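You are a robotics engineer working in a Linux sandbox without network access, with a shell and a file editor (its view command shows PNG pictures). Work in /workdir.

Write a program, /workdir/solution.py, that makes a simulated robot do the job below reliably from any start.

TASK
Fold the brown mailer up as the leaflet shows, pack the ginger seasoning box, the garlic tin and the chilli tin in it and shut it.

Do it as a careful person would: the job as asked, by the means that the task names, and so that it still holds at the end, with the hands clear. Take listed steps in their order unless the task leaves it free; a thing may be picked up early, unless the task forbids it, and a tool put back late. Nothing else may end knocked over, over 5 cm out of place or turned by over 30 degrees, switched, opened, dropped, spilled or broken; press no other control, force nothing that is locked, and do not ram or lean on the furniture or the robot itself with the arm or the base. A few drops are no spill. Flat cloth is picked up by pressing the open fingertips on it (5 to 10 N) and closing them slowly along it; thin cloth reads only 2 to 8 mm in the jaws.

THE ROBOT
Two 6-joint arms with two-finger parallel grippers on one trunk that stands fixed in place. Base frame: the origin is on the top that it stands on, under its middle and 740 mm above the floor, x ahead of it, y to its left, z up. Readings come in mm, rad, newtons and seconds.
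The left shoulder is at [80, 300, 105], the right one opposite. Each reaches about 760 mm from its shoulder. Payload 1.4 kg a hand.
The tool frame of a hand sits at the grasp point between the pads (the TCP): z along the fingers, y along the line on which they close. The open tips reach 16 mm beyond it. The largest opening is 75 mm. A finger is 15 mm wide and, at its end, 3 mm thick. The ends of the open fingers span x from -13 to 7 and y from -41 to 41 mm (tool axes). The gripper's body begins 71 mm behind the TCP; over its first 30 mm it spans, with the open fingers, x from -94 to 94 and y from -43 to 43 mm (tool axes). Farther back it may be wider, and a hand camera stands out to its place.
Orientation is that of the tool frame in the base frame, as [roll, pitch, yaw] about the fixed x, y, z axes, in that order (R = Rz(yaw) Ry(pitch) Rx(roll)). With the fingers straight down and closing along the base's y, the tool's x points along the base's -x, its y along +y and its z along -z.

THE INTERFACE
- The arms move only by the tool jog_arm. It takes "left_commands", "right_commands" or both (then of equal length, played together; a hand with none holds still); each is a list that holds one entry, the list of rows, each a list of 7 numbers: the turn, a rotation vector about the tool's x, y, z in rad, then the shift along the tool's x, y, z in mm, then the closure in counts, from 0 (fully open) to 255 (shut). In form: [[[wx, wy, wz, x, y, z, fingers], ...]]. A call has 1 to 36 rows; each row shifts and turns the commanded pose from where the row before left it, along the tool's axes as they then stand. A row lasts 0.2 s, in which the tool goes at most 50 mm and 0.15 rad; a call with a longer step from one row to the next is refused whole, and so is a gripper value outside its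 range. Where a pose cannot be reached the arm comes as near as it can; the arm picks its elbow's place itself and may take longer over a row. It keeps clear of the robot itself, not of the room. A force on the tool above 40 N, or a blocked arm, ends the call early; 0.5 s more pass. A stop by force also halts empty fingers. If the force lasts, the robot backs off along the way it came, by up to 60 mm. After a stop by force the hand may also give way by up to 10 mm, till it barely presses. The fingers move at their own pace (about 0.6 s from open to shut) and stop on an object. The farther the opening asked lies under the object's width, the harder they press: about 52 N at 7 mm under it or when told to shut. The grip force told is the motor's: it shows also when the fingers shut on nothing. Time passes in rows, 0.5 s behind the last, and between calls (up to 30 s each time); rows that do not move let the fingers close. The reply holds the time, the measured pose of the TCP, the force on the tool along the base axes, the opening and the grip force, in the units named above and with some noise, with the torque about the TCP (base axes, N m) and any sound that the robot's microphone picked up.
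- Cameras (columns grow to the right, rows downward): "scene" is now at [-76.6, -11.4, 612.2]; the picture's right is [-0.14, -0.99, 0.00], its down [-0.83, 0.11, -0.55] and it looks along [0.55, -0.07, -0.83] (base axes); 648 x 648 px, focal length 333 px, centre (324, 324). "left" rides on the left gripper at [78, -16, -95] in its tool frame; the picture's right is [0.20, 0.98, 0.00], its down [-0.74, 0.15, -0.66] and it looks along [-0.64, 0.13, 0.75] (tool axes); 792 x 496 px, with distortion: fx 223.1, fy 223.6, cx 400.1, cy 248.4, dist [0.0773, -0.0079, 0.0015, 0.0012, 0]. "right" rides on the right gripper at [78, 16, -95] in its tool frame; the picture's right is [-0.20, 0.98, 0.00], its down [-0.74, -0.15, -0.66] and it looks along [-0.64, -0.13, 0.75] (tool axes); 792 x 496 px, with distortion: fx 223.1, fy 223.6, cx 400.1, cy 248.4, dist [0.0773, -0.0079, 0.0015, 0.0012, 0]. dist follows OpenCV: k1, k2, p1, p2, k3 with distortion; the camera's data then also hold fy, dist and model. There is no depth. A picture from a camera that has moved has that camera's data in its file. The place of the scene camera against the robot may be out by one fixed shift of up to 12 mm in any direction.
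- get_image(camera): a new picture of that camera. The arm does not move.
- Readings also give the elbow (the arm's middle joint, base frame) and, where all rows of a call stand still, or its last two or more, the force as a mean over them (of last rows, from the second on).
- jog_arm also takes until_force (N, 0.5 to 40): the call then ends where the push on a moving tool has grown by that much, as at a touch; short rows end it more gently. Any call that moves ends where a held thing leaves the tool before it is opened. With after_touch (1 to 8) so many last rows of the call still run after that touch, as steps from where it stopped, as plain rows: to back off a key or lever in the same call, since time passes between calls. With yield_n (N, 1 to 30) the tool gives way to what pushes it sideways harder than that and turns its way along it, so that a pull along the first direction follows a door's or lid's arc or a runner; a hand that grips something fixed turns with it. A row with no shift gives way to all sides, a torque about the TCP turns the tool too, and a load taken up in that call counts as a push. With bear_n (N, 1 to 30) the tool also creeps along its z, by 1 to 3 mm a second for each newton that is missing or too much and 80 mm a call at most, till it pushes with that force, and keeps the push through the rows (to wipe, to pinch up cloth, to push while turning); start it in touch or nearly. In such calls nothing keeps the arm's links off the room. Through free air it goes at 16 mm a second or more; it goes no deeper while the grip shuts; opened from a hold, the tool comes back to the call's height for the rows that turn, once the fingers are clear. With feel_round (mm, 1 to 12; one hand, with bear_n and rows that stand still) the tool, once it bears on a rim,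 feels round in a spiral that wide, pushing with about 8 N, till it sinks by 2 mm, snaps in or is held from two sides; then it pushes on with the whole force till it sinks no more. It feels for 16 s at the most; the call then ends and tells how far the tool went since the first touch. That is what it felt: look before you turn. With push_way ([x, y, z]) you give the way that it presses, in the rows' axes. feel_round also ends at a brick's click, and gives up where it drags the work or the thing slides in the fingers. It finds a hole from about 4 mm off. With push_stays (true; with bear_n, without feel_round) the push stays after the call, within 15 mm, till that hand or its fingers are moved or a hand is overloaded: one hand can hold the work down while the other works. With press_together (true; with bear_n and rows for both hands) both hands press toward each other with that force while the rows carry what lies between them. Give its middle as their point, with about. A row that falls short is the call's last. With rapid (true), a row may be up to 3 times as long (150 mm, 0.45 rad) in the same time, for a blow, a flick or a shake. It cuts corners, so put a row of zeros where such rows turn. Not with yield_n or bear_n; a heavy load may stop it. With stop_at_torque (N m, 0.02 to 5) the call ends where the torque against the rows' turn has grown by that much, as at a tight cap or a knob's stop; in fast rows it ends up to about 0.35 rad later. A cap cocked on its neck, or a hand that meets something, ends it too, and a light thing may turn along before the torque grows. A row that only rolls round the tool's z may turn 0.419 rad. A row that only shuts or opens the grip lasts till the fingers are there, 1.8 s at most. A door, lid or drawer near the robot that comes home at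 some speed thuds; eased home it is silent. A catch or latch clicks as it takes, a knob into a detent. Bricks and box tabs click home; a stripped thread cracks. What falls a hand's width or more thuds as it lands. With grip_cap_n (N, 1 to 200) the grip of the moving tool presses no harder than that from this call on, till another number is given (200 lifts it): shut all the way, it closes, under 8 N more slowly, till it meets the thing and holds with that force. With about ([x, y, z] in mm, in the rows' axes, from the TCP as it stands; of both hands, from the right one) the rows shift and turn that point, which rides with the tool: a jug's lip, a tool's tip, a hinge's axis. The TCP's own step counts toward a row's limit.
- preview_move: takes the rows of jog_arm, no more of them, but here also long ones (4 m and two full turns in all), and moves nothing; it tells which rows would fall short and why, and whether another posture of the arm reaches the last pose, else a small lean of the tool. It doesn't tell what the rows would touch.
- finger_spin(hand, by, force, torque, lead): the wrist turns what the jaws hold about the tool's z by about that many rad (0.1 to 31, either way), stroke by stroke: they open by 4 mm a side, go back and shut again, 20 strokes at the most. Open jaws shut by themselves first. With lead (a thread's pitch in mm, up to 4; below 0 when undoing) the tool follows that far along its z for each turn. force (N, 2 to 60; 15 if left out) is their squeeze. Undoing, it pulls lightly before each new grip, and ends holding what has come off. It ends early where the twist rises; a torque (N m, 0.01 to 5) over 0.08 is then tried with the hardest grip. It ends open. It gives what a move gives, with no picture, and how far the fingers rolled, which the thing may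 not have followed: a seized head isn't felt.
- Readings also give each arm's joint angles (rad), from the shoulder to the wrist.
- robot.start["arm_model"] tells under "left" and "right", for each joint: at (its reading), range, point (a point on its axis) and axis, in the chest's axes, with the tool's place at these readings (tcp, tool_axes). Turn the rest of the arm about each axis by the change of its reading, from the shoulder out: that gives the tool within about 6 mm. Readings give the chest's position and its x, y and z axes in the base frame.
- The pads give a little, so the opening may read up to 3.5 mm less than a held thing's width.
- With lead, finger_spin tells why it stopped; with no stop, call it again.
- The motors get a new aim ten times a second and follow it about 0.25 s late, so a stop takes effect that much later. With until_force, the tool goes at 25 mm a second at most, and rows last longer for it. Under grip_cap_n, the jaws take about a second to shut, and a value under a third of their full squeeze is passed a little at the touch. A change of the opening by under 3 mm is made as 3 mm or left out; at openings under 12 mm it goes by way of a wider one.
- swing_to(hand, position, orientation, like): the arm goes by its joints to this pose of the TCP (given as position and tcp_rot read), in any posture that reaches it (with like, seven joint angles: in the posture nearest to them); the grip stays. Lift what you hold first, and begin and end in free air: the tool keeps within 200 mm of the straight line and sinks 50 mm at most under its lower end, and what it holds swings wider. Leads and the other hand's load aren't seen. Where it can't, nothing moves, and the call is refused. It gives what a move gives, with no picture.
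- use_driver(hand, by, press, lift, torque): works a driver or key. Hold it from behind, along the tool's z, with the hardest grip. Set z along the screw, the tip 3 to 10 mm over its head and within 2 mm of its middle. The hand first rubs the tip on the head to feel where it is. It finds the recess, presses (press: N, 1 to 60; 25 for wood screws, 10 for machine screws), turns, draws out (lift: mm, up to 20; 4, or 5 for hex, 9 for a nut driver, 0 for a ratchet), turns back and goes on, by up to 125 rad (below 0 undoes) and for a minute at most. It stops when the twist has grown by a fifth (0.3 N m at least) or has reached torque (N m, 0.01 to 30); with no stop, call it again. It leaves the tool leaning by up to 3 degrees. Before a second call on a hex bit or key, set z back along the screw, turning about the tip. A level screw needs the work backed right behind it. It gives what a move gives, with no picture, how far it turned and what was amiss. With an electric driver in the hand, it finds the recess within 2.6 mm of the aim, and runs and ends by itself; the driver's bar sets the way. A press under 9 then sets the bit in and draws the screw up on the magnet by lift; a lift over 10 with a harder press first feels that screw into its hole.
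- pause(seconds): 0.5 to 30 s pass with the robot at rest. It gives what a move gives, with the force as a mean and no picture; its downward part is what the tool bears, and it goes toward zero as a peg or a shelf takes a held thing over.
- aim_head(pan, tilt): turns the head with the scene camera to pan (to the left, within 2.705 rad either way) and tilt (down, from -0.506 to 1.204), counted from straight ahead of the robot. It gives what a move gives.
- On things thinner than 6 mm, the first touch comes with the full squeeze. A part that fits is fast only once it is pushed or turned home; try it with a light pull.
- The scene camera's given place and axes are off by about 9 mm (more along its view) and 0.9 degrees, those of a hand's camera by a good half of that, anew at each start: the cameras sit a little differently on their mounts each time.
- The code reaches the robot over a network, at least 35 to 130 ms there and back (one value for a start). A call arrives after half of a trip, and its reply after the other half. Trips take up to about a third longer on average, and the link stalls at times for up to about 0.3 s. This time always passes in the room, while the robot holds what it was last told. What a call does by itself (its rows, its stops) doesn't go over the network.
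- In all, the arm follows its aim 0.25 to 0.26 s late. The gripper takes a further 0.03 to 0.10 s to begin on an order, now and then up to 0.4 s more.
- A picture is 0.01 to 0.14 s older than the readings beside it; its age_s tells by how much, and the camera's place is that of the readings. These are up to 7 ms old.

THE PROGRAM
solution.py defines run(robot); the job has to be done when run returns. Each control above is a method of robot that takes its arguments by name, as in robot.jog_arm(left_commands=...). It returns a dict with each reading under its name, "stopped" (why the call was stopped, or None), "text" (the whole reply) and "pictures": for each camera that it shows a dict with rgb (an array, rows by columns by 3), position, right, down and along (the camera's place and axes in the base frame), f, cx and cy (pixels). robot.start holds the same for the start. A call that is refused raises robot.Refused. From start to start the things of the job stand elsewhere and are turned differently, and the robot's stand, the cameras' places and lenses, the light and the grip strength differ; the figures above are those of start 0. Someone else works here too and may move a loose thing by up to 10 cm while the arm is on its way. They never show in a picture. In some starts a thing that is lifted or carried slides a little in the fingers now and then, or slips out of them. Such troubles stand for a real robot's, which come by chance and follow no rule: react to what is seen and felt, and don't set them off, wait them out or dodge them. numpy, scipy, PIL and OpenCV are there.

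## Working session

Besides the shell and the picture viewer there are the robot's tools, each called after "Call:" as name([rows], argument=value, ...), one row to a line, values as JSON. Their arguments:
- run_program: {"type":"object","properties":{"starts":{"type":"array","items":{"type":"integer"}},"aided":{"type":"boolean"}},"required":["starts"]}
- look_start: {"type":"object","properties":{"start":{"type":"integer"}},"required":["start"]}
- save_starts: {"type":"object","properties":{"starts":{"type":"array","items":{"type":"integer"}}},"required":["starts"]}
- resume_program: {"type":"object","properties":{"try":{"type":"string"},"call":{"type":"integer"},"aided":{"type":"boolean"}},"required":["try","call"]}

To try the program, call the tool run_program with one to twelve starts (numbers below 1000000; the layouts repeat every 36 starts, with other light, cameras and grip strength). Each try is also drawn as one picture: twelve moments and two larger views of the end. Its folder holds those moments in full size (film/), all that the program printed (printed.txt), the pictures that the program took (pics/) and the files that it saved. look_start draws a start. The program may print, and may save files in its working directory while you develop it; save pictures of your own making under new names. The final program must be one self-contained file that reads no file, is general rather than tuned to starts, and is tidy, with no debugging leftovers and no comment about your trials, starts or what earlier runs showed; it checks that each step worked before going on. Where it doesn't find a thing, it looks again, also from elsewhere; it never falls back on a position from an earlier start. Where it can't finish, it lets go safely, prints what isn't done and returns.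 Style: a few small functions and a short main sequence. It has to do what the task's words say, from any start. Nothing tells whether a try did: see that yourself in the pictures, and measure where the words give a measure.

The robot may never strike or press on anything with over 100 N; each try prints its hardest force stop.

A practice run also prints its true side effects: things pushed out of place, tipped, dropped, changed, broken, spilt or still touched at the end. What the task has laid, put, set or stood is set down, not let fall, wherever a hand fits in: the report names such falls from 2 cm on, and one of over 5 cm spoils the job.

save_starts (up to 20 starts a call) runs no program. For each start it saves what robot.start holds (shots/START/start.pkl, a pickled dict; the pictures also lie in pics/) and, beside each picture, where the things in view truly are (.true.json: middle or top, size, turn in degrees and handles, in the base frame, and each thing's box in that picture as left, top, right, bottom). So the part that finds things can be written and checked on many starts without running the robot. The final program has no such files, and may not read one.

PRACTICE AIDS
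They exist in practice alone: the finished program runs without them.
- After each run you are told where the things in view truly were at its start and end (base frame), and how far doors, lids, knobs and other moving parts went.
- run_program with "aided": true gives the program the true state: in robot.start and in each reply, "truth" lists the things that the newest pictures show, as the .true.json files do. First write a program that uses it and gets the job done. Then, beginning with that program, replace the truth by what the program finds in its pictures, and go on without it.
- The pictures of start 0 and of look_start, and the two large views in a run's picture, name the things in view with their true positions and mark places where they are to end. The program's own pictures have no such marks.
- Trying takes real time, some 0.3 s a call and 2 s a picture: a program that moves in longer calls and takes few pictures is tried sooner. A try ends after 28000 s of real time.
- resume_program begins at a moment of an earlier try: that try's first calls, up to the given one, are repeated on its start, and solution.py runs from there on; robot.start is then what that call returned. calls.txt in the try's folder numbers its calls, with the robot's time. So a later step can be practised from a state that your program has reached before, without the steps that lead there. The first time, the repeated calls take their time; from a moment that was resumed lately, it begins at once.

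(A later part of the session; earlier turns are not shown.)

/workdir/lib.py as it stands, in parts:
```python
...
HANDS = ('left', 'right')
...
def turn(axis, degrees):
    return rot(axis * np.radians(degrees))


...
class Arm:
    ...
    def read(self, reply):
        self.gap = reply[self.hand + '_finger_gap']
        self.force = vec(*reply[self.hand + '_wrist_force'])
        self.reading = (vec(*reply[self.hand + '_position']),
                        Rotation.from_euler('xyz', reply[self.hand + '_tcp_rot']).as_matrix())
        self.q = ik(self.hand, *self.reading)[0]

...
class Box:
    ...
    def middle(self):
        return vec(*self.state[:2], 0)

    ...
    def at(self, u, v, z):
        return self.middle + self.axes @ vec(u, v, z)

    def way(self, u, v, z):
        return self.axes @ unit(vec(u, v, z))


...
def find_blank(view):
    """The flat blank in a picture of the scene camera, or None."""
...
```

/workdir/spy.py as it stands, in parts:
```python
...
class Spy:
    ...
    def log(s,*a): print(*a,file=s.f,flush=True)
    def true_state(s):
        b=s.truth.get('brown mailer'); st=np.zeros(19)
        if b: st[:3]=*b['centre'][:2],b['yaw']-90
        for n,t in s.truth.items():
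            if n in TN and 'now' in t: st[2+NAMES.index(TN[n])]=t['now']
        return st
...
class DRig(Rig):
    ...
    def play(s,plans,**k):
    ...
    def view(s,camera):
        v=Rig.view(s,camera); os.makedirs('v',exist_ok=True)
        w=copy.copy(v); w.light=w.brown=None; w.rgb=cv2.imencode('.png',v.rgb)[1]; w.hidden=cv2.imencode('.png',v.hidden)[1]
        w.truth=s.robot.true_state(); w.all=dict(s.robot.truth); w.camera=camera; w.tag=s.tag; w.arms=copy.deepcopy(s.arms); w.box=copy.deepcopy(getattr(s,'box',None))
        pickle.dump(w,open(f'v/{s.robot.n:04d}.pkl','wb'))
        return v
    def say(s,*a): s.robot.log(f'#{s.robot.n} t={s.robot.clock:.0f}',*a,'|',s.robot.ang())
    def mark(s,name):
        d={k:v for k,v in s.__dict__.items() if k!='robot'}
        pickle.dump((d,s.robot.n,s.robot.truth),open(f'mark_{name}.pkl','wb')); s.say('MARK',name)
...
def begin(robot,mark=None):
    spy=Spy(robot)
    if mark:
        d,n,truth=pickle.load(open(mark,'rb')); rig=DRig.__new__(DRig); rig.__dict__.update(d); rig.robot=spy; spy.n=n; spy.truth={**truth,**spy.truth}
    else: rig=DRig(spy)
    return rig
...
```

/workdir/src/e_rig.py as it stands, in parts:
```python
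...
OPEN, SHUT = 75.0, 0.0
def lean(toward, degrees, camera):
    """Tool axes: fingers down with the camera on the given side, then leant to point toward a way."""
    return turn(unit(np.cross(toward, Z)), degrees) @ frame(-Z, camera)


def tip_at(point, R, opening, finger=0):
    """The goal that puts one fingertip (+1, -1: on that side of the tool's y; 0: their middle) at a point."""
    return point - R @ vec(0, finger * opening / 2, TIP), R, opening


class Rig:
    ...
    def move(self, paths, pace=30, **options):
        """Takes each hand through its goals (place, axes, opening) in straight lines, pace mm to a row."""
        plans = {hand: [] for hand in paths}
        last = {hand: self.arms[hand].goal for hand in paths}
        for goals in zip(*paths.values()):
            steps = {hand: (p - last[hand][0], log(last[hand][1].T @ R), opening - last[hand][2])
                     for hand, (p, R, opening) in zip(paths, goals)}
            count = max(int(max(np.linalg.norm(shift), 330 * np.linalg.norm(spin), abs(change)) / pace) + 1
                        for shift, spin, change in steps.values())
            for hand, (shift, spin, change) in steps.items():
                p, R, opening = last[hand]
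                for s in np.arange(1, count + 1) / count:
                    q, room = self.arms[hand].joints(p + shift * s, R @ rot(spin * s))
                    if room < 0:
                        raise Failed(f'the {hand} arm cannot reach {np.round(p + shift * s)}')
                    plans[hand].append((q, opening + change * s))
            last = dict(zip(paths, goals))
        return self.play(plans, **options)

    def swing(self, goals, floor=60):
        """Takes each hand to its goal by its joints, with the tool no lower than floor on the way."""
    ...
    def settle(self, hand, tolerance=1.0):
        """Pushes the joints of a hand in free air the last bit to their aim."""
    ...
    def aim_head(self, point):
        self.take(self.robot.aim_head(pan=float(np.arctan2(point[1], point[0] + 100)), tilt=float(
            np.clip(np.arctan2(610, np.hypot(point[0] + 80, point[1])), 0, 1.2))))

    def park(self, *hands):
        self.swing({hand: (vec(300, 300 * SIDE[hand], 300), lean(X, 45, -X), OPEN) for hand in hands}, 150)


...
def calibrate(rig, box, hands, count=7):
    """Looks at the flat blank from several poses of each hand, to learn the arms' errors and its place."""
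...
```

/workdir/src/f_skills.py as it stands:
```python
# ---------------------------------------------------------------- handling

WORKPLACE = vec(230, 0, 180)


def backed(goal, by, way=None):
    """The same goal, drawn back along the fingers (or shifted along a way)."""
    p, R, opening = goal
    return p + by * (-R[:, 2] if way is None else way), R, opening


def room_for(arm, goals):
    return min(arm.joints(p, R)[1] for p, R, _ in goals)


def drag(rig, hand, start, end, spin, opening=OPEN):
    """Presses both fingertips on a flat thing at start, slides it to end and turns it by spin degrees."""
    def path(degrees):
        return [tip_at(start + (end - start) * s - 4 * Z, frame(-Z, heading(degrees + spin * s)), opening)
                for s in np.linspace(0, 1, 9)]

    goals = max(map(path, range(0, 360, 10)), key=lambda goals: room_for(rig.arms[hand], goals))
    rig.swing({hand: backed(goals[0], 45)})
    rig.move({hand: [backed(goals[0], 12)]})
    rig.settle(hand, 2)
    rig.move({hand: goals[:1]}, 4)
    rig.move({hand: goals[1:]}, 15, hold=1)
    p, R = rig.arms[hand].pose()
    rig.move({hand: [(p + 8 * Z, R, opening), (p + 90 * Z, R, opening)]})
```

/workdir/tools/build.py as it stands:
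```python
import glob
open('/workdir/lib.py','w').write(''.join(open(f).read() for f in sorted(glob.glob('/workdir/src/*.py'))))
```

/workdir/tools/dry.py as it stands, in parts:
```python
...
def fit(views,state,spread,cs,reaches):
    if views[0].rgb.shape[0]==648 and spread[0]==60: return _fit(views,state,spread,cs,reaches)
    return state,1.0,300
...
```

Call:
run_program(starts=[19,20,21], aided=true)

```text
start 19: the program ran to its end; ended at 145 s after 73 calls; force stops 0; side effects: none; picture: runs/014_start19/film.png
truly, at the start (base frame, mm): brown mailer middle [203.0, 148.0, 2.0], turned 99.0 degrees; ginger seasoning box middle [249.0, 517.0, 17.0], turned 73.0 degrees; brown mailer inside top [199.0, 147.0, 3.0], turned 99.0 degrees; garlic tin middle [163.0, 543.0, 17.0], turned 73.0 degrees; chilli tin middle [77.0, 570.0, 17.0], turned 73.0 degrees; brown mailer right front ear middle [269.0, 281.0, 2.0], turned to -0.0 degrees (shut 90.0, open 0.0); brown mailer front wall middle [290.0, 162.0, 2.0], turned to 0.0 degrees (shut 90.0, open 0.0); brown mailer right outer wall middle [182.0, 276.0, 2.0], turned to -0.0 degrees (shut 90.0, open 0.0); brown mailer right wall top middle [177.0, 311.0, 2.0], turned to 0.0 degrees (shut 90.0, open 0.0); brown mailer right inner wall middle [171.0, 345.0, 2.0], turned to 0.0 degrees (shut 90.0, open 0.0); brown mailer left front ear middle [308.0, 44.0, 2.0], turned to -0.0 degrees (shut 90.0, open 0.0); brown mailer left inner wall middle [236.0, -48.0, 2.0], turned to 0.0 degrees (shut 90.0, open 0.0); brown mailer right back ear middle [98.0, 252.0, 2.0], turned to 0.0 degrees (shut 90.0, open 0.0); brown mailer back wall middle [116.0, 134.0, 2.0], turned to -0.0 degrees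 (shut 90.0, open 0.0); brown mailer left outer wall middle [224.0, 20.0, 2.0], turned to -0.0 degrees (shut 90.0, open 0.0); brown mailer left wall top middle [230.0, -15.0, 2.0], turned to 0.0 degrees (shut 90.0, open 0.0)
truly, at the end (base frame, mm): brown mailer middle [247.0, 14.0, 2.0], turned 97.0 degrees; ginger seasoning box middle [249.0, 517.0, 17.0], turned 73.0 degrees; brown mailer inside top [243.0, 14.0, 3.0], turned 97.0 degrees; garlic tin middle [163.0, 543.0, 17.0], turned 73.0 degrees; chilli tin middle [77.0, 570.0, 17.0], turned 73.0 degrees; brown mailer left inner wall middle [273.0, -183.0, 2.0], turned to -0.0 degrees (shut 90.0, open 0.0); brown mailer right inner wall middle [221.0, 212.0, 2.0], turned to 0.0 degrees (shut 90.0, open 0.0); brown mailer left wall top middle [268.0, -149.0, 2.0], turned to -0.0 degrees (shut 90.0, open 0.0); brown mailer right wall top middle [226.0, 178.0, 2.0], turned to 0.0 degrees (shut 90.0, open 0.0); brown mailer right front ear middle [317.0, 144.0, 2.0], turned to 0.0 degrees (shut 90.0, open 0.0); brown mailer left outer wall middle [264.0, -115.0, 2.0], turned to 0.1 degrees (shut 90.0, open 0.0); brown mailer right outer wall middle [230.0, 143.0, 2.0], turned to 0.0 degrees (shut 90.0, open 0.0); brown mailer left front ear middle [348.0, -94.0, 2.0], turned to 0.0 degrees (shut 90.0, open 0.0); brown mailer left back ear middle [177.0, -116.0, 2.0], turned to 0.0 degrees (shut 90.0, open 0.0); brown mailer right back ear middle [146.0, 122.0, 2.0], turned to 0.1 degrees (shut 90.0, open 0.0); brown mailer left lid wing middle [88.0, -118.0, 2.0], turned to 0.1 degrees (shut 90.0, open 0.0)
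truly, parts that move: brown mailer right front ear turns from 90 (shut) to 0 (open) degrees: -0 at the start, -0 to -0 on the way, 0 at the end; brown mailer front wall turns from 90 (shut) to 0 (open) degrees: 0 at the start, 0 to 0.2 on the way, 0.2 at the end; brown mailer right outer wall turns from 90 (shut) to 0 (open) degrees: -0 at the start, -0 to 0.2 on the way, 0 at the end; brown mailer right wall top turns from 90 (shut) to 0 (open) degrees: 0 at the start, -0.2 to 0 on the way, 0 at the end; brown mailer right inner wall turns from 90 (shut) to 0 (open) degrees: 0 at the start, 0 to 0 on the way, 0 at the end; brown mailer left front ear turns from 90 (shut) to 0 (open) degrees: -0 at the start, -0 to -0 on the way, 0 at the end; brown mailer left inner wall turns from 90 (shut) to 0 (open) degrees: 0 at the start, 0 to 0 on the way, -0 at the end; brown mailer right back ear turns from 90 (shut) to 0 (open) degrees: 0 at the start, 0 to 0.1 on the way, 0.1 at the end
Traceback (most recent call last):
  File "/workdir/spy.py", line 72, in run
    try: f(robot)
         ~^^^^^^^
  File "solution.py", line 13, in run
    rig.loud=False; rig.park(h); r=calibrate(rig,box,HANDS); rig.say('cal',round(r,2),box.state[:3],rig.arms[h].error,rig.arms['right'].error); rig.loud=True
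                                   ~~~~~~~~~^^^^^^^^^^^^^^^
  File "/workdir/lib.py", line 640, in calibrate
    raise Failed(f'the {hand} camera does not see the blank well enough')
lib.Failed: the right camera does not see the blank well enough

start 20: the program ran to its end; ended at 121 s after 62 calls; force stops 0; side effects: none; picture: runs/014_start20/film.png
truly, at the start (base frame, mm): brown mailer middle [246.0, 115.0, 2.0], turned 105.0 degrees; ginger seasoning box middle [297.0, 403.0, 17.0], turned 33.0 degrees; brown mailer inside top [243.0, 114.0, 3.0], turned 105.0 degrees; garlic tin middle [248.0, 478.0, 17.0], turned 33.0 degrees; chilli tin middle [199.0, 553.0, 17.0], turned 33.0 degrees; brown mailer right front ear middle [300.0, 253.0, 2.0], turned to -0.0 degrees (shut 90.0, open 0.0); brown mailer front wall middle [331.0, 137.0, 2.0], turned to 0.0 degrees (shut 90.0, open 0.0); brown mailer right outer wall middle [213.0, 241.0, 2.0], turned to -0.0 degrees (shut 90.0, open 0.0); brown mailer right wall top middle [204.0, 274.0, 2.0], turned to 0.0 degrees (shut 90.0, open 0.0); brown mailer right inner wall middle [196.0, 307.0, 2.0], turned to 0.0 degrees (shut 90.0, open 0.0); white prep board middle [248.0, 478.0, 4.0], turned 33.0 degrees; brown mailer left inner wall middle [297.0, -78.0, 2.0], turned to 0.0 degrees (shut 90.0, open 0.0); brown mailer left wall top middle [288.0, -44.0, 2.0], turned to 0.0 degrees (shut 90.0, open 0.0); brown mailer left front ear middle [361.0, 21.0, 2.0], turned to -0.0 degrees (shut 90.0, open 0.0); brown mailer right back ear middle [132.0, 209.0, 2.0], turned to 0.0 degrees (shut 90.0, open 0.0); brown mailer left outer wall middle [280.0, -11.0, 2.0], turned to -0.0 degrees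 (shut 90.0, open 0.0)
truly, at the end (base frame, mm): brown mailer middle [286.0, -8.0, 2.0], turned 103.0 degrees; ginger seasoning box middle [297.0, 403.0, 17.0], turned 33.0 degrees; brown mailer inside top [282.0, -9.0, 3.0], turned 103.0 degrees; garlic tin middle [248.0, 478.0, 17.0], turned 33.0 degrees; chilli tin middle [199.0, 553.0, 17.0], turned 33.0 degrees; brown mailer left inner wall middle [331.0, -202.0, 2.0], turned to -0.0 degrees (shut 90.0, open 0.0); brown mailer right inner wall middle [241.0, 186.0, 2.0], turned to 0.0 degrees (shut 90.0, open 0.0); brown mailer left wall top middle [323.0, -168.0, 2.0], turned to -0.0 degrees (shut 90.0, open 0.0); brown mailer right wall top middle [248.0, 153.0, 2.0], turned to 0.0 degrees (shut 90.0, open 0.0); brown mailer right front ear middle [343.0, 129.0, 2.0], turned to 0.0 degrees (shut 90.0, open 0.0); brown mailer left outer wall middle [316.0, -134.0, 2.0], turned to 0.0 degrees (shut 90.0, open 0.0); brown mailer left back ear middle [229.0, -144.0, 2.0], turned to 0.0 degrees (shut 90.0, open 0.0); white prep board middle [248.0, 478.0, 4.0], turned 33.0 degrees; brown mailer right outer wall middle [256.0, 119.0, 2.0], turned to 0.1 degrees (shut 90.0, open 0.0); brown mailer left lid wing middle [141.0, -155.0, 2.0], turned to 0.1 degrees (shut 90.0, open 0.0); brown mailer left front ear middle [398.0, -105.0, 2.0], turned to 0.0 degrees (shut 90.0, open 0.0)
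truly, parts that move: brown mailer right front ear turns from 90 (shut) to 0 (open) degrees: -0 at the start, -0 to -0 on the way, 0 at the end; brown mailer front wall turns from 90 (shut) to 0 (open) degrees: 0 at the start, 0 to 0.2 on the way, 0.2 at the end; brown mailer right outer wall turns from 90 (shut) to 0 (open) degrees: -0 at the start, -0 to 0.1 on the way, 0.1 at the end; brown mailer right wall top turns from 90 (shut) to 0 (open) degrees: 0 at the start, -0.1 to 0 on the way, 0 at the end; brown mailer right inner wall turns from 90 (shut) to 0 (open) degrees: 0 at the start, 0 to 0 on the way, 0 at the end; brown mailer left inner wall turns from 90 (shut) to 0 (open) degrees: 0 at the start, 0 to 0 on the way, -0 at the end; brown mailer left wall top turns from 90 (shut) to 0 (open) degrees: 0 at the start, 0 to 0 on the way, -0 at the end; brown mailer left front ear turns from 90 (shut) to 0 (open) degrees: -0 at the start, -0 to -0 on the way, 0 at the end
Traceback (most recent call last):
  File "/workdir/spy.py", line 72, in run
    try: f(robot)
         ~^^^^^^^
  File "solution.py", line 13, in run
    rig.loud=False; rig.park(h); r=calibrate(rig,box,HANDS); rig.say('cal',round(r,2),box.state[:3],rig.arms[h].error,rig.arms['right'].error); rig.loud=True
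                                   ~~~~~~~~~^^^^^^^^^^^^^^^
  File "/workdir/lib.py", line 640, in calibrate
    raise Failed(f'the {hand} camera does not see the blank well enough')
lib.Failed: the left camera does not see the blank well enough

start 21: the program ran to its end; ended at 114 s after 52 calls; force stops 0; side effects: none; picture: runs/014_start21/film.png
truly, at the start (base frame, mm): brown mailer middle [212.0, 38.0, 2.0], turned 127.0 degrees; ginger seasoning box middle [291.0, 302.0, 17.0], turned 28.0 degrees; brown mailer inside top [209.0, 35.0, 3.0], turned 127.0 degrees; garlic tin middle [249.0, 382.0, 17.0], turned 28.0 degrees; chilli tin middle [207.0, 462.0, 17.0], turned 28.0 degrees; white prep board middle [249.0, 382.0, 4.0], turned 28.0 degrees; brown mailer left inner wall middle [332.0, -122.0, 2.0], turned to 0.0 degrees (shut 90.0, open 0.0); brown mailer right front ear middle [209.0, 186.0, 2.0], turned to -0.0 degrees (shut 90.0, open 0.0); brown mailer left wall top middle [311.0, -94.0, 2.0], turned to 0.0 degrees (shut 90.0, open 0.0); brown mailer front wall middle [282.0, 90.0, 2.0], turned to 0.0 degrees (shut 90.0, open 0.0); brown mailer left outer wall middle [290.0, -66.0, 2.0], turned to -0.0 degrees (shut 90.0, open 0.0); brown mailer left back ear middle [215.0, -110.0, 2.0], turned to 0.0 degrees (shut 90.0, open 0.0); brown mailer left front ear middle [354.0, -6.0, 2.0], turned to -0.0 degrees (shut 90.0, open 0.0); brown mailer left lid wing middle [139.0, -156.0, 2.0], turned to 0.0 degrees (shut 90.0, open 0.0); brown mailer right outer wall middle [134.0, 141.0, 2.0], turned to -0.0 degrees (shut 90.0, open 0.0); brown mailer right wall top middle [113.0, 169.0, 2.0], turned to 0.0 degrees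 (shut 90.0, open 0.0)
truly, at the end (base frame, mm): brown mailer middle [238.0, 1.0, 2.0], turned 128.0 degrees; ginger seasoning box middle [291.0, 302.0, 17.0], turned 28.0 degrees; brown mailer inside top [235.0, -2.0, 3.0], turned 128.0 degrees; garlic tin middle [249.0, 382.0, 17.0], turned 28.0 degrees; chilli tin middle [207.0, 462.0, 17.0], turned 28.0 degrees; white prep board middle [249.0, 382.0, 4.0], turned 28.0 degrees; brown mailer right front ear middle [232.0, 149.0, 2.0], turned to 0.0 degrees (shut 90.0, open 0.0); brown mailer left inner wall middle [362.0, -156.0, 2.0], turned to -0.0 degrees (shut 90.0, open 0.0); brown mailer left back ear middle [245.0, -147.0, 2.0], turned to 0.0 degrees (shut 90.0, open 0.0); brown mailer left lid wing middle [169.0, -194.0, 2.0], turned to 0.0 degrees (shut 90.0, open 0.0); brown mailer left wall top middle [340.0, -129.0, 2.0], turned to 0.0 degrees (shut 90.0, open 0.0); brown mailer left outer wall middle [319.0, -101.0, 2.0], turned to 0.0 degrees (shut 90.0, open 0.0); brown mailer right inner wall middle [115.0, 157.0, 2.0], turned to 0.0 degrees (shut 90.0, open 0.0); brown mailer right wall top middle [136.0, 130.0, 2.0], turned to 0.0 degrees (shut 90.0, open 0.0); brown mailer right outer wall middle [158.0, 103.0, 2.0], turned to 0.0 degrees (shut 90.0, open 0.0); brown mailer front wall middle [307.0, 55.0, 2.0], turned to 0.1 degrees (shut 90.0, open 0.0)
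truly, parts that move: brown mailer left inner wall turns from 90 (shut) to 0 (open) degrees: 0 at the start, 0 to 0 on the way, -0 at the end; brown mailer right front ear turns from 90 (shut) to 0 (open) degrees: -0 at the start, -0 to -0 on the way, 0 at the end; brown mailer left wall top turns from 90 (shut) to 0 (open) degrees: 0 at the start, 0 to 0 on the way, 0 at the end; brown mailer front wall turns from 90 (shut) to 0 (open) degrees: 0 at the start, 0 to 0.1 on the way, 0.1 at the end; brown mailer left outer wall turns from 90 (shut) to 0 (open) degrees: -0 at the start, -0 to 0.2 on the way, 0 at the end; brown mailer left back ear turns from 90 (shut) to 0 (open) degrees: 0 at the start, 0 to 0 on the way, 0 at the end; brown mailer left front ear turns from 90 (shut) to 0 (open) degrees: -0 at the start, -0 to -0 on the way, 0 at the end; brown mailer left lid wing turns from 90 (shut) to 0 (open) degrees: 0 at the start, 0 to 0 on the way, 0 at the end
Traceback (most recent call last):
  File "/workdir/spy.py", line 72, in run
    try: f(robot)
         ~^^^^^^^
  File "solution.py", line 13, in run
    rig.loud=False; rig.park(h); r=calibrate(rig,box,HANDS); rig.say('cal',round(r,2),box.state[:3],rig.arms[h].error,rig.arms['right'].error); rig.loud=True
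                                   ~~~~~~~~~^^^^^^^^^^^^^^^
  File "/workdir/lib.py", line 640, in calibrate
    raise Failed(f'the {hand} camera does not see the blank well enough')
lib.Failed: the left camera does not see the blank well enough
```

```bash
cd /workdir && for s in 19 21; do head -24 runs/014_start$s/log.txt | cut -c1-170; done; head -3 runs/014_start20/log.txt
```

```text
#1 t=0 found [206.8 149.2   9.4] | T(203,148,2)9 
#17 t=39 cal 0.65 [203.  146.1   9. ] [ 0.   0.1 -0.1 -0.8  0.6 -1.4  0.   0.   0.3  5.   0.   0.1  0.3 -0.2 -0. ] | T(203,148,2)9 
#18 drag L(201,146,44) e(-2,0,0) F(0,1,1) g75  | T(203,148,2)9 
#19 drag L(199,147,12) e(-4,1,1) F(0,0,1) g75  | T(203,148,2)9 
#20 drag L(204,145,9) e(1,-1,-2) F(0,-1,1) g75  | T(203,148,2)9 
#21 drag L(205,144,10) e(2,-2,-1) F(0,-1,0) g75  | T(203,148,2)9 
#22 drag L(204,145,11) e(1,-1,0) F(-2,0,-1) g75  | T(203,148,2)9 
#23 drag L(200,146,1) e(-2,0,2) F(1,4,14) g75  | T(203,148,2)9 
#24 drag L(215,20,6) e(-14,19,7) F(-1,8,17) g74  | T(213,46,2)5 
#25 drag L(217,17,96) e(2,-3,0) F(1,0,-1) g75  | T(213,44,2)5 
#26 t=52 look [213.2  40.9   4.8] 0.95 174 | T(213,44,2)5 
#27 drag L(212,41,43) e(-1,0,-1) F(0,1,1) g75  | T(213,44,2)5 
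#28 drag L(212,44,11) e(-1,3,0) F(0,1,0) g75  | T(213,44,2)5 
#29 drag L(214,40,9) e(1,-1,-2) F(-1,1,0) g75  | T(213,44,2)5 
#30 drag L(214,40,10) e(1,-1,-1) F(1,-2,1) g75  | T(213,44,2)5 
#31 drag L(213,40,3) e(-1,0,4) F(3,-2,15) g75  | T(213,44,2)5 
#33 drag L(213,3,5) e(-16,3,6) F(-3,0,6) g75  | T(246,15,2)6 
#34 drag L(214,-3,94) e(1,-6,-1) F(1,0,-1) g75  | T(247,14,2)6 
#35 t=71 look [221.    0.1  98.9] 0.06 11 | T(247,14,2)6 
#36 drag L(222,-1,44) e(1,-1,0) F(-1,0,0) g75  | T(247,14,2)6 
#37 drag L(220,2,10) e(-1,2,-1) F(-1,0,1) g75  | T(247,14,2)6 
#38 drag L(221,-1,9) e(0,-1,-2) F(0,2,0) g75  | T(247,14,2)6 
#39 drag L(220,-1,3) e(0,-1,4) F(3,0,17) g75  | T(247,14,2)6 
#40 drag L(230,-1,3) e(-1,0,4) F(0,3,11) g75  | T(247,14,2)7 
#1 t=0 found [212.4  41.7  38. ] | T(212,38,2)37 
#17 t=33 cal 0.37 [211.1  35.7  36.3] [-0.   0.4 -0.4  0.6 -0.4 -1.2  0.   0.  -1.  -1.7  1.1  8.1  0.4  0.   0. ] | T(212,38,2)37 
#18 drag L(212,36,45) e(1,0,1) F(0,0,0) g75  | T(212,38,2)37 
#19 drag L(211,37,12) e(0,1,1) F(0,0,1) g75  | T(212,38,2)37 
#20 drag L(212,37,3) e(1,1,4) F(-4,0,14) g75  | T(212,38,2)37 
#21 drag L(224,22,6) e(-6,21,7) F(-6,4,13) g74  | T(223,26,2)37 
#22 drag L(228,20,96) e(3,-2,0) F(0,0,-1) g75  | T(224,24,2)36 
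#23 t=45 look [225.8  23.2  35.7] 0.98 213 | T(224,24,2)36 
#24 drag L(227,23,44) e(1,0,0) F(-1,1,0) g75  | T(224,24,2)36 
#25 drag L(225,25,10) e(-1,2,-1) F(0,0,1) g75  | T(224,24,2)36 
#26 drag L(226,22,10) e(0,-1,-1) F(-1,2,-1) g75  | T(224,24,2)36 
#27 drag L(225,23,2) e(-1,0,3) F(3,-3,15) g75  | T(224,24,2)36 
#28 drag L(220,0,3) e(-9,1,4) F(-2,2,4) g75  | T(243,14,2)37 
#29 drag L(224,-3,92) e(3,-3,-2) F(-1,0,-1) g75  | T(243,13,2)37 
#30 t=61 look [240.9   3.6 104.2] 0.04 8 | T(243,13,2)37 
#31 drag L(240,4,43) e(-1,1,-1) F(-1,3,0) g75  | T(243,13,2)37 
#32 drag L(241,5,11) e(0,2,0) F(0,-1,1) g75  | T(243,13,2)37 
#33 drag L(241,5,3) e(0,1,4) F(-3,0,13) g75  | T(243,13,2)37 
#34 drag L(228,17,4) e(-2,16,5) F(-1,4,5) g75  | T(238,1,2)38 
#35 drag L(231,15,92) e(3,-1,-2) F(1,0,0) g75  | T(238,1,2)38 
#36 t=79 look [229.4  -7.7 170.9] 0.05 11 | T(238,1,2)38 
#1 t=0 found [261.4 115.   14.5] | T(246,115,2)15 
#17 t=37 cal 0.64 [246.6 114.1  14.2] [-0.   0.4 -0.7  1.1 -0.2 -4.4  0.   0.  -0.2 -7.8  4.6  6.2  0.3 -0.4  0.1] | T(246,115,2)15 
#18 drag L(246,115,44) e(0,1,0) F(1,0,1) g75  | T(246,115,2)15 
```

```bash
cd /workdir
python3 - <<'E'
s=open('src/e_rig.py').read()
s=s.replace("""            count = max(int(max(np.linalg.norm(shift), 330 * np.linalg.norm(spin), abs(change)) / pace) + 1
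                        for shift, spin, change in steps.values())""","""            count = 1 + int(max(max(np.linalg.norm(shift), 330 * np.linalg.norm(spin), abs(change) / 2)
                                for shift, spin, change in steps.values()) / pace)""")
open('src/e_rig.py','w').write(s)
E
cat >> src/f_skills.py <<'E'
def level_hand(arm, crease, way, lean_in):
    """Tool axes, fingers down and closing along way, from which the arm can best lean over a crease."""
    axis = np.cross(way, Z)

    def room(R):
        return room_for(arm, [tip_at(crease, turn(axis, a) @ R, OPEN, -np.sign(R[:, 1] @ way))
                              for a in (0, lean_in)])

    options = [lean(-side, tilt, side) for tilt in (0, 10, 20) for side in (axis, -axis)]
    return max(options, key=lambda R: min(room(R), 0.15))


def lever_up(rig, hand, crease, way, reach, lean_in, cap=14, deep=9, pace=20):
    """One fingertip presses beside the crease, the other shuts on the flap's edge, and the hand leans in."""
    arm, axis = rig.arms[hand], np.cross(way, Z)
    R = level_hand(arm, crease, way, lean_in)
    inner, pivot = -np.sign(R[:, 1] @ way), crease - 4 * way + 7 * abs(R[2, 0]) * Z
    goal = tip_at(pivot, turn(axis, -2) @ R, min(reach + 14, OPEN), inner)
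    rig.swing({hand: backed(goal, 70, Z)})
    rig.move({hand: [backed(goal, 5, Z)]})
    rig.settle(hand)
    rig.move({hand: [backed(goal, -deep, Z)]}, 4)
    rig.play({hand: [(arm.aim, SHUT)]}, hold=4, grip_cap_n=cap)
    gap = arm.gap
    rig.view(hand)
    rig.move({hand: [(*tip_at(pivot - deep * Z, turn(axis, a) @ R, gap, inner)[:2], SHUT)
                     for a in np.linspace(0, lean_in, 6)[1:]]}, pace)
    rig.view(hand)
    arm.opening = wide = min(gap + 12, OPEN)
    rig.move({hand: [tip_at(pivot + 2 * Z, turn(axis, lean_in) @ R, wide, inner),
                     tip_at(pivot + 8 * Z, turn(axis, lean_in - 25) @ R, OPEN, inner),
                     tip_at(pivot + 75 * Z, R, OPEN, inner)]}, grip_cap_n=200)


def pinch_over(rig, hand, crease, way, reach, lean_in):
    """Shuts the jaws on a steep flap close to its crease and leans it over."""
    arm, axis = rig.arms[hand], np.cross(way, Z)
    R = level_hand(arm, crease, way, lean_in)
    inner, foot = -np.sign(R[:, 1] @ way), crease - 1.5 * way
    near, wide = foot + 6 * Z - min(reach - 8, 0) * -way, min(abs(reach) + 20, OPEN)
    goal = tip_at(near, R, wide, inner)
    rig.swing({hand: backed(goal, 70, Z)})
    rig.move({hand: [goal]})
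    rig.settle(hand, 2)
    rig.move({hand: [tip_at(foot + 6 * Z, R, SHUT)]}, 6, hold=2)
    rig.view(hand)
    rig.move({hand: [tip_at(foot + turn(axis, a) @ Z * 6 - 3 * Z, turn(axis, a) @ R, SHUT)
                     for a in np.linspace(0, lean_in, 4)[1:]]}, 15, hold=1)
    rig.view(hand)
    back = turn(axis, max(lean_in - 20, 0))
    rig.move({hand: [tip_at(foot + back @ Z * 6, back @ R, SHUT), tip_at(foot + back @ Z * 6, back @ R, 30),
                     tip_at(foot + 90 * Z, R, 50)]})


E
python3 tools/build.py; cat > solution.py <<'E'
import sys; sys.path.insert(0,'/workdir')
from spy import *
def look(rig,box,hand):
    v=rig.view(hand); box.state[3:]=rig.robot.true_state()[3:]; sp=np.zeros(19); sp[:3]=20,20,8; sp[3]=3
    st,sh,n=fit([v],box.state,sp,(1,0.3),(15,10,5,2.5)); box.state=st; rig.say('look',st[:4],round(sh,2),n)
@guarded
def run(robot):
    rig=begin(robot); box=rig.box=find_blank(rig.view('scene')); rig.say('found',box.state[:3])
    rig.loud=False; rig.park(*HANDS); h='left' if box.middle[1]>0 else 'right'
    r=calibrate(rig,box,[h]); rig.say('cal',round(r,2),box.state[:3],rig.arms[h].error); rig.loud=True
    rig.mark('cal'); rig.aim_head(box.middle); rig.view('scene')
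    cap,deep,pace={19:(12,8,20),20:(20,10,20),0:(12,10,35)}[START%36]
    def geo():
        v=min((-45,45),key=lambda v:box.at(56.5,v,3)[0])
        return box.at(56.5,v,3),box.way(1,0,0),63.5*np.cos(np.radians(box['front']))
    for i in range(3):
        if box['front']>45: break
        rig.tag='lever'; lever_up(rig,h,*geo(),45,cap,deep,pace); look(rig,box,h)
    if box['front']>40 or hasattr(lib,'DRY'):
      for a in (10,20,30):
        rig.tag='pinch'; pinch_over(rig,h,*geo(),a); look(rig,box,h)
        if box['front']>88: break
    for i in range(3): rig.robot.pause(seconds=6); rig.say('wait')
    rig.view('scene'); rig.mark('front')
E
for s in 19 20 0; do python3 tools/dry.py $s; done
```

```text
dry time 106
dry time 100
dry time 99
```

```bash
cd /workdir && sed -i 's/foot + 6 \* Z - min(reach - 8, 0) \* -way, min(abs(reach) + 20, OPEN)/foot + 6 * Z + (min(reach, 0) - 6) * way, min(abs(reach) + 20, OPEN)/' src/f_skills.py && python3 tools/build.py && python3 tools/dry.py 0
```

```text
dry time 98
```

Call:
run_program(starts=[19,20,0], aided=true)

```text
start 19: the program ran to its end; ended at 122 s after 61 calls; force stops 0; side effects: none; picture: runs/015_start19/film.png
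truly, at the start (base frame, mm): brown mailer middle [203.0, 148.0, 2.0], turned 99.0 degrees; ginger seasoning box middle [249.0, 517.0, 17.0], turned 73.0 degrees; brown mailer inside top [199.0, 147.0, 3.0], turned 99.0 degrees; garlic tin middle [163.0, 543.0, 17.0], turned 73.0 degrees; chilli tin middle [77.0, 570.0, 17.0], turned 73.0 degrees; brown mailer right front ear middle [269.0, 281.0, 2.0], turned to -0.0 degrees (shut 90.0, open 0.0); brown mailer front wall middle [290.0, 162.0, 2.0], turned to 0.0 degrees (shut 90.0, open 0.0); brown mailer right outer wall middle [182.0, 276.0, 2.0], turned to -0.0 degrees (shut 90.0, open 0.0); brown mailer right wall top middle [177.0, 311.0, 2.0], turned to 0.0 degrees (shut 90.0, open 0.0); brown mailer right inner wall middle [171.0, 345.0, 2.0], turned to 0.0 degrees (shut 90.0, open 0.0); brown mailer left front ear middle [308.0, 44.0, 2.0], turned to -0.0 degrees (shut 90.0, open 0.0); brown mailer left inner wall middle [236.0, -48.0, 2.0], turned to 0.0 degrees (shut 90.0, open 0.0); brown mailer right back ear middle [98.0, 252.0, 2.0], turned to 0.0 degrees (shut 90.0, open 0.0); brown mailer back wall middle [116.0, 134.0, 2.0], turned to -0.0 degrees (shut 90.0, open 0.0); brown mailer left outer wall middle [224.0, 20.0, 2.0], turned to -0.0 degrees (shut 90.0, open 0.0); brown mailer left wall top middle [230.0, -15.0, 2.0], turned to 0.0 degrees (shut 90.0, open 0.0)
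truly, at the end (base frame, mm): brown mailer middle [207.0, 148.0, 2.0], turned 99.0 degrees; brown mailer inside top [203.0, 147.0, 3.0], turned 99.0 degrees; garlic tin middle [163.0, 543.0, 17.0], turned 73.0 degrees; chilli tin middle [77.0, 570.0, 17.0], turned 73.0 degrees; brown mailer front wall middle [291.0, 161.0, 14.0], turned to 24.2 degrees (shut 90.0, open 0.0); brown mailer right front ear middle [271.0, 279.0, 14.0], turned to 0.0 degrees (shut 90.0, open 0.0); brown mailer right outer wall middle [187.0, 276.0, 2.0], turned to 0.2 degrees (shut 90.0, open 0.0); brown mailer right wall top middle [181.0, 311.0, 2.0], turned to -0.0 degrees (shut 90.0, open 0.0); brown mailer left front ear middle [308.0, 42.0, 14.0], turned to -0.0 degrees (shut 90.0, open 0.0); brown mailer right inner wall middle [176.0, 345.0, 2.0], turned to -0.0 degrees (shut 90.0, open 0.0); brown mailer back wall middle [120.0, 134.0, 2.0], turned to -0.0 degrees (shut 90.0, open 0.0); brown mailer right back ear middle [103.0, 253.0, 2.0], turned to 0.0 degrees (shut 90.0, open 0.0); brown mailer left outer wall middle [227.0, 19.0, 2.0], turned to 0.0 degrees (shut 90.0, open 0.0); brown mailer left wall top middle [232.0, -15.0, 2.0], turned to -0.0 degrees (shut 90.0, open 0.0); brown mailer left back ear middle [140.0, 16.0, 2.0], turned to 0.2 degrees (shut 90.0, open 0.0); brown mailer left inner wall middle [237.0, -49.0, 2.0], turned to -0.0 degrees (shut 90.0, open 0.0)
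truly, parts that move: brown mailer right front ear turns from 90 (shut) to 0 (open) degrees: -0 at the start, -0 to -0 on the way, 0 at the end; brown mailer front wall turns from 90 (shut) to 0 (open) degrees: 0 at the start, 0 to 57.9 on the way, 24.2 at the end; brown mailer right outer wall turns from 90 (shut) to 0 (open) degrees: -0 at the start, -0 to 0.2 on the way, 0.2 at the end; brown mailer right wall top turns from 90 (shut) to 0 (open) degrees: 0 at the start, 0 to 0 on the way, -0 at the end; brown mailer right inner wall turns from 90 (shut) to 0 (open) degrees: 0 at the start, 0 to 0 on the way, -0 at the end; brown mailer left front ear turns from 90 (shut) to 0 (open) degrees: -0 at the start, -0 to -0 on the way, -0 at the end; brown mailer left inner wall turns from 90 (shut) to 0 (open) degrees: 0 at the start, 0 to 0 on the way, -0 at the end; brown mailer right back ear turns from 90 (shut) to 0 (open) degrees: 0 at the start, 0 to 0 on the way, 0 at the end

start 20: the program ran to its end; ended at 120 s after 61 calls; force stops 0; side effects: none; picture: runs/015_start20/film.png
truly, at the start (base frame, mm): brown mailer middle [246.0, 115.0, 2.0], turned 105.0 degrees; ginger seasoning box middle [297.0, 403.0, 17.0], turned 33.0 degrees; brown mailer inside top [243.0, 114.0, 3.0], turned 105.0 degrees; garlic tin middle [248.0, 478.0, 17.0], turned 33.0 degrees; chilli tin middle [199.0, 553.0, 17.0], turned 33.0 degrees; brown mailer right front ear middle [300.0, 253.0, 2.0], turned to -0.0 degrees (shut 90.0, open 0.0); brown mailer front wall middle [331.0, 137.0, 2.0], turned to 0.0 degrees (shut 90.0, open 0.0); brown mailer right outer wall middle [213.0, 241.0, 2.0], turned to -0.0 degrees (shut 90.0, open 0.0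); brown mailer right wall top middle [204.0, 274.0, 2.0], turned to 0.0 degrees (shut 90.0, open 0.0); brown mailer right inner wall middle [196.0, 307.0, 2.0], turned to 0.0 degrees (shut 90.0, open 0.0); white prep board middle [248.0, 478.0, 4.0], turned 33.0 degrees; brown mailer left inner wall middle [297.0, -78.0, 2.0], turned to 0.0 degrees (shut 90.0, open 0.0); brown mailer left wall top middle [288.0, -44.0, 2.0], turned to 0.0 degrees (shut 90.0, open 0.0); brown mailer left front ear middle [361.0, 21.0, 2.0], turned to -0.0 degrees (shut 90.0, open 0.0); brown mailer right back ear middle [132.0, 209.0, 2.0], turned to 0.0 degrees (shut 90.0, open 0.0); brown mailer left outer wall middle [280.0, -11.0, 2.0], turned to -0.0 degrees (shut 90.0, open 0.0)
truly, at the end (base frame, mm): brown mailer middle [260.0, 118.0, 2.0], turned 104.0 degrees; ginger seasoning box middle [298.0, 403.0, 17.0], turned 33.0 degrees; brown mailer inside top [256.0, 117.0, 3.0], turned 104.0 degrees; chilli tin middle [199.0, 554.0, 17.0], turned 33.0 degrees; brown mailer front wall middle [338.0, 138.0, 21.0], turned to 38.1 degrees (shut 90.0, open 0.0); brown mailer right front ear middle [309.0, 254.0, 20.0], turned to 0.0 degrees (shut 90.0, open 0.0); brown mailer right outer wall middle [228.0, 244.0, 2.0], turned to 0.5 degrees (shut 90.0, open 0.0); brown mailer right wall top middle [220.0, 278.0, 2.0], turned to 0.1 degrees (shut 90.0, open 0.0); brown mailer left front ear middle [367.0, 21.0, 20.0], turned to -0.0 degrees (shut 90.0, open 0.0); brown mailer right inner wall middle [212.0, 311.0, 3.0], turned to 0.1 degrees (shut 90.0, open 0.0); brown mailer back wall middle [174.0, 97.0, 2.0], turned to -0.0 degrees (shut 90.0, open 0.0); brown mailer right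 back ear middle [147.0, 213.0, 2.0], turned to 0.1 degrees (shut 90.0, open 0.0); brown mailer left outer wall middle [291.0, -8.0, 2.0], turned to 0.1 degrees (shut 90.0, open 0.0); brown mailer left wall top middle [300.0, -42.0, 2.0], turned to -0.1 degrees (shut 90.0, open 0.0); brown mailer left back ear middle [205.0, -19.0, 2.0], turned to 0.1 degrees (shut 90.0, open 0.0); brown mailer left inner wall middle [308.0, -75.0, 2.0], turned to -0.0 degrees (shut 90.0, open 0.0)
truly, parts that move: brown mailer right front ear turns from 90 (shut) to 0 (open) degrees: -0 at the start, -0 to -0 on the way, 0 at the end; brown mailer front wall turns from 90 (shut) to 0 (open) degrees: 0 at the start, 0 to 78.3 on the way, 38.1 at the end; brown mailer right outer wall turns from 90 (shut) to 0 (open) degrees: -0 at the start, -0 to 0.6 on the way, 0.5 at the end; brown mailer right wall top turns from 90 (shut) to 0 (open) degrees: 0 at the start, 0 to 0.1 on the way, 0.1 at the end; brown mailer right inner wall turns from 90 (shut) to 0 (open) degrees: 0 at the start, 0 to 0.1 on the way, 0.1 at the end; brown mailer left inner wall turns from 90 (shut) to 0 (open) degrees: 0 at the start, 0 to 0 on the way, -0 at the end; brown mailer left wall top turns from 90 (shut) to 0 (open) degrees: 0 at the start, -0.1 to 0 on the way, -0.1 at the end; brown mailer left front ear turns from 90 (shut) to 0 (open) degrees: -0 at the start, -0 to -0 on the way, -0 at the end

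start 0: the program ran to its end; ended at 116 s after 62 calls; force stops 0; side effects: none; picture: runs/015_start0/film.png
truly, at the start (base frame, mm): brown mailer middle [301.0, -265.0, 2.0], turned 104.0 degrees; ginger seasoning box middle [303.0, 116.0, 17.0], turned 104.0 degrees; brown mailer inside top [298.0, -266.0, 3.0], turned 104.0 degrees; garlic tin middle [216.0, 94.0, 17.0], turned 104.0 degrees; chilli tin middle [128.0, 72.0, 17.0], turned 104.0 degrees; brown mailer front wall middle [387.0, -243.0, 2.0], turned to 0.0 degrees (shut 90.0, open 0.0); brown mailer left front ear middle [415.0, -360.0, 2.0], turned to -0.0 degrees (shut 90.0, open 0.0); brown mailer left outer wall middle [333.0, -391.0, 2.0], turned to -0.0 degrees (shut 90.0, open 0.0); brown mailer left wall top middle [342.0, -425.0, 2.0], turned to 0.0 degrees (shut 90.0, open 0.0); brown mailer left inner wall middle [350.0, -458.0, 2.0], turned to 0.0 degrees (shut 90.0, open 0.0); brown mailer right front ear middle [356.0, -127.0, 2.0], turned to -0.0 degrees (shut 90.0, open 0.0); brown mailer back wall middle [216.0, -286.0, 2.0], turned to -0.0 degrees (shut 90.0, open 0.0); brown mailer left back ear middle [247.0, -402.0, 2.0], turned to 0.0 degrees (shut 90.0, open 0.0); brown mailer right outer wall middle [270.0, -139.0, 2.0], turned to -0.0 degrees (shut 90.0, open 0.0); brown mailer right wall top middle [261.0, -105.0, 2.0], turned to 0.0 degrees (shut 90.0, open 0.0); brown mailer right back ear middle [188.0, -169.0, 2.0], turned to 0.0 degrees (shut 90.0, open 0.0)
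truly, at the end (base frame, mm): brown mailer middle [320.0, -265.0, 2.0], turned 102.0 degrees; ginger seasoning box middle [303.0, 116.0, 17.0], turned 104.0 degrees; brown mailer inside top [316.0, -265.0, 3.0], turned 102.0 degrees; garlic tin middle [216.0, 94.0, 17.0], turned 104.0 degrees; chilli tin middle [128.0, 72.0, 17.0], turned 104.0 degrees; brown mailer front wall middle [405.0, -246.0, 7.0], turned to 11.0 degrees (shut 90.0, open 0.0); brown mailer right front ear middle [379.0, -129.0, 7.0], turned to 0.0 degrees (shut 90.0, open 0.0); brown mailer right outer wall middle [293.0, -138.0, 2.0], turned to 0.1 degrees (shut 90.0, open 0.0); brown mailer right wall top middle [285.0, -103.0, 2.0], turned to -0.0 degrees (shut 90.0, open 0.0); brown mailer left front ear middle [429.0, -364.0, 7.0], turned to 0.2 degrees (shut 90.0, open 0.0); brown mailer right inner wall middle [278.0, -70.0, 2.0], turned to -0.0 degrees (shut 90.0, open 0.0); brown mailer back wall middle [234.0, -283.0, 2.0], turned to -0.0 degrees (shut 90.0, open 0.0); brown mailer right back ear middle [210.0, -166.0, 2.0], turned to 0.1 degrees (shut 90.0, open 0.0); brown mailer left outer wall middle [347.0, -392.0, 2.0], turned to 0.2 degrees (shut 90.0, open 0.0); brown mailer lid middle [150.0, -301.0, 2.0], turned to 0.0 degrees (shut 90.0, open 0.0); brown mailer right lid wing middle [126.0, -194.0, 2.0], turned to 0.0 degrees (shut 90.0, open 0.0)
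truly, parts that move: brown mailer front wall turns from 90 (shut) to 0 (open) degrees: 0 at the start, 0 to 11 on the way, 11 at the end; brown mailer left front ear turns from 90 (shut) to 0 (open) degrees: -0 at the start, -0 to 0.2 on the way, 0.2 at the end; brown mailer left outer wall turns from 90 (shut) to 0 (open) degrees: -0 at the start, -0 to 0.2 on the way, 0.2 at the end; brown mailer left wall top turns from 90 (shut) to 0 (open) degrees: 0 at the start, 0 to 0 on the way, -0 at the end; brown mailer left inner wall turns from 90 (shut) to 0 (open) degrees: 0 at the start, 0 to 0 on the way, 0 at the end; brown mailer right front ear turns from 90 (shut) to 0 (open) degrees: -0 at the start, -0 to -0 on the way, 0 at the end; brown mailer back wall turns from 90 (shut) to 0 (open) degrees: -0 at the start, -0 to -0 on the way, -0 at the end; brown mailer left back ear turns from 90 (shut) to 0 (open) degrees: 0 at the start, 0 to 0.2 on the way, 0.2 at the end
```

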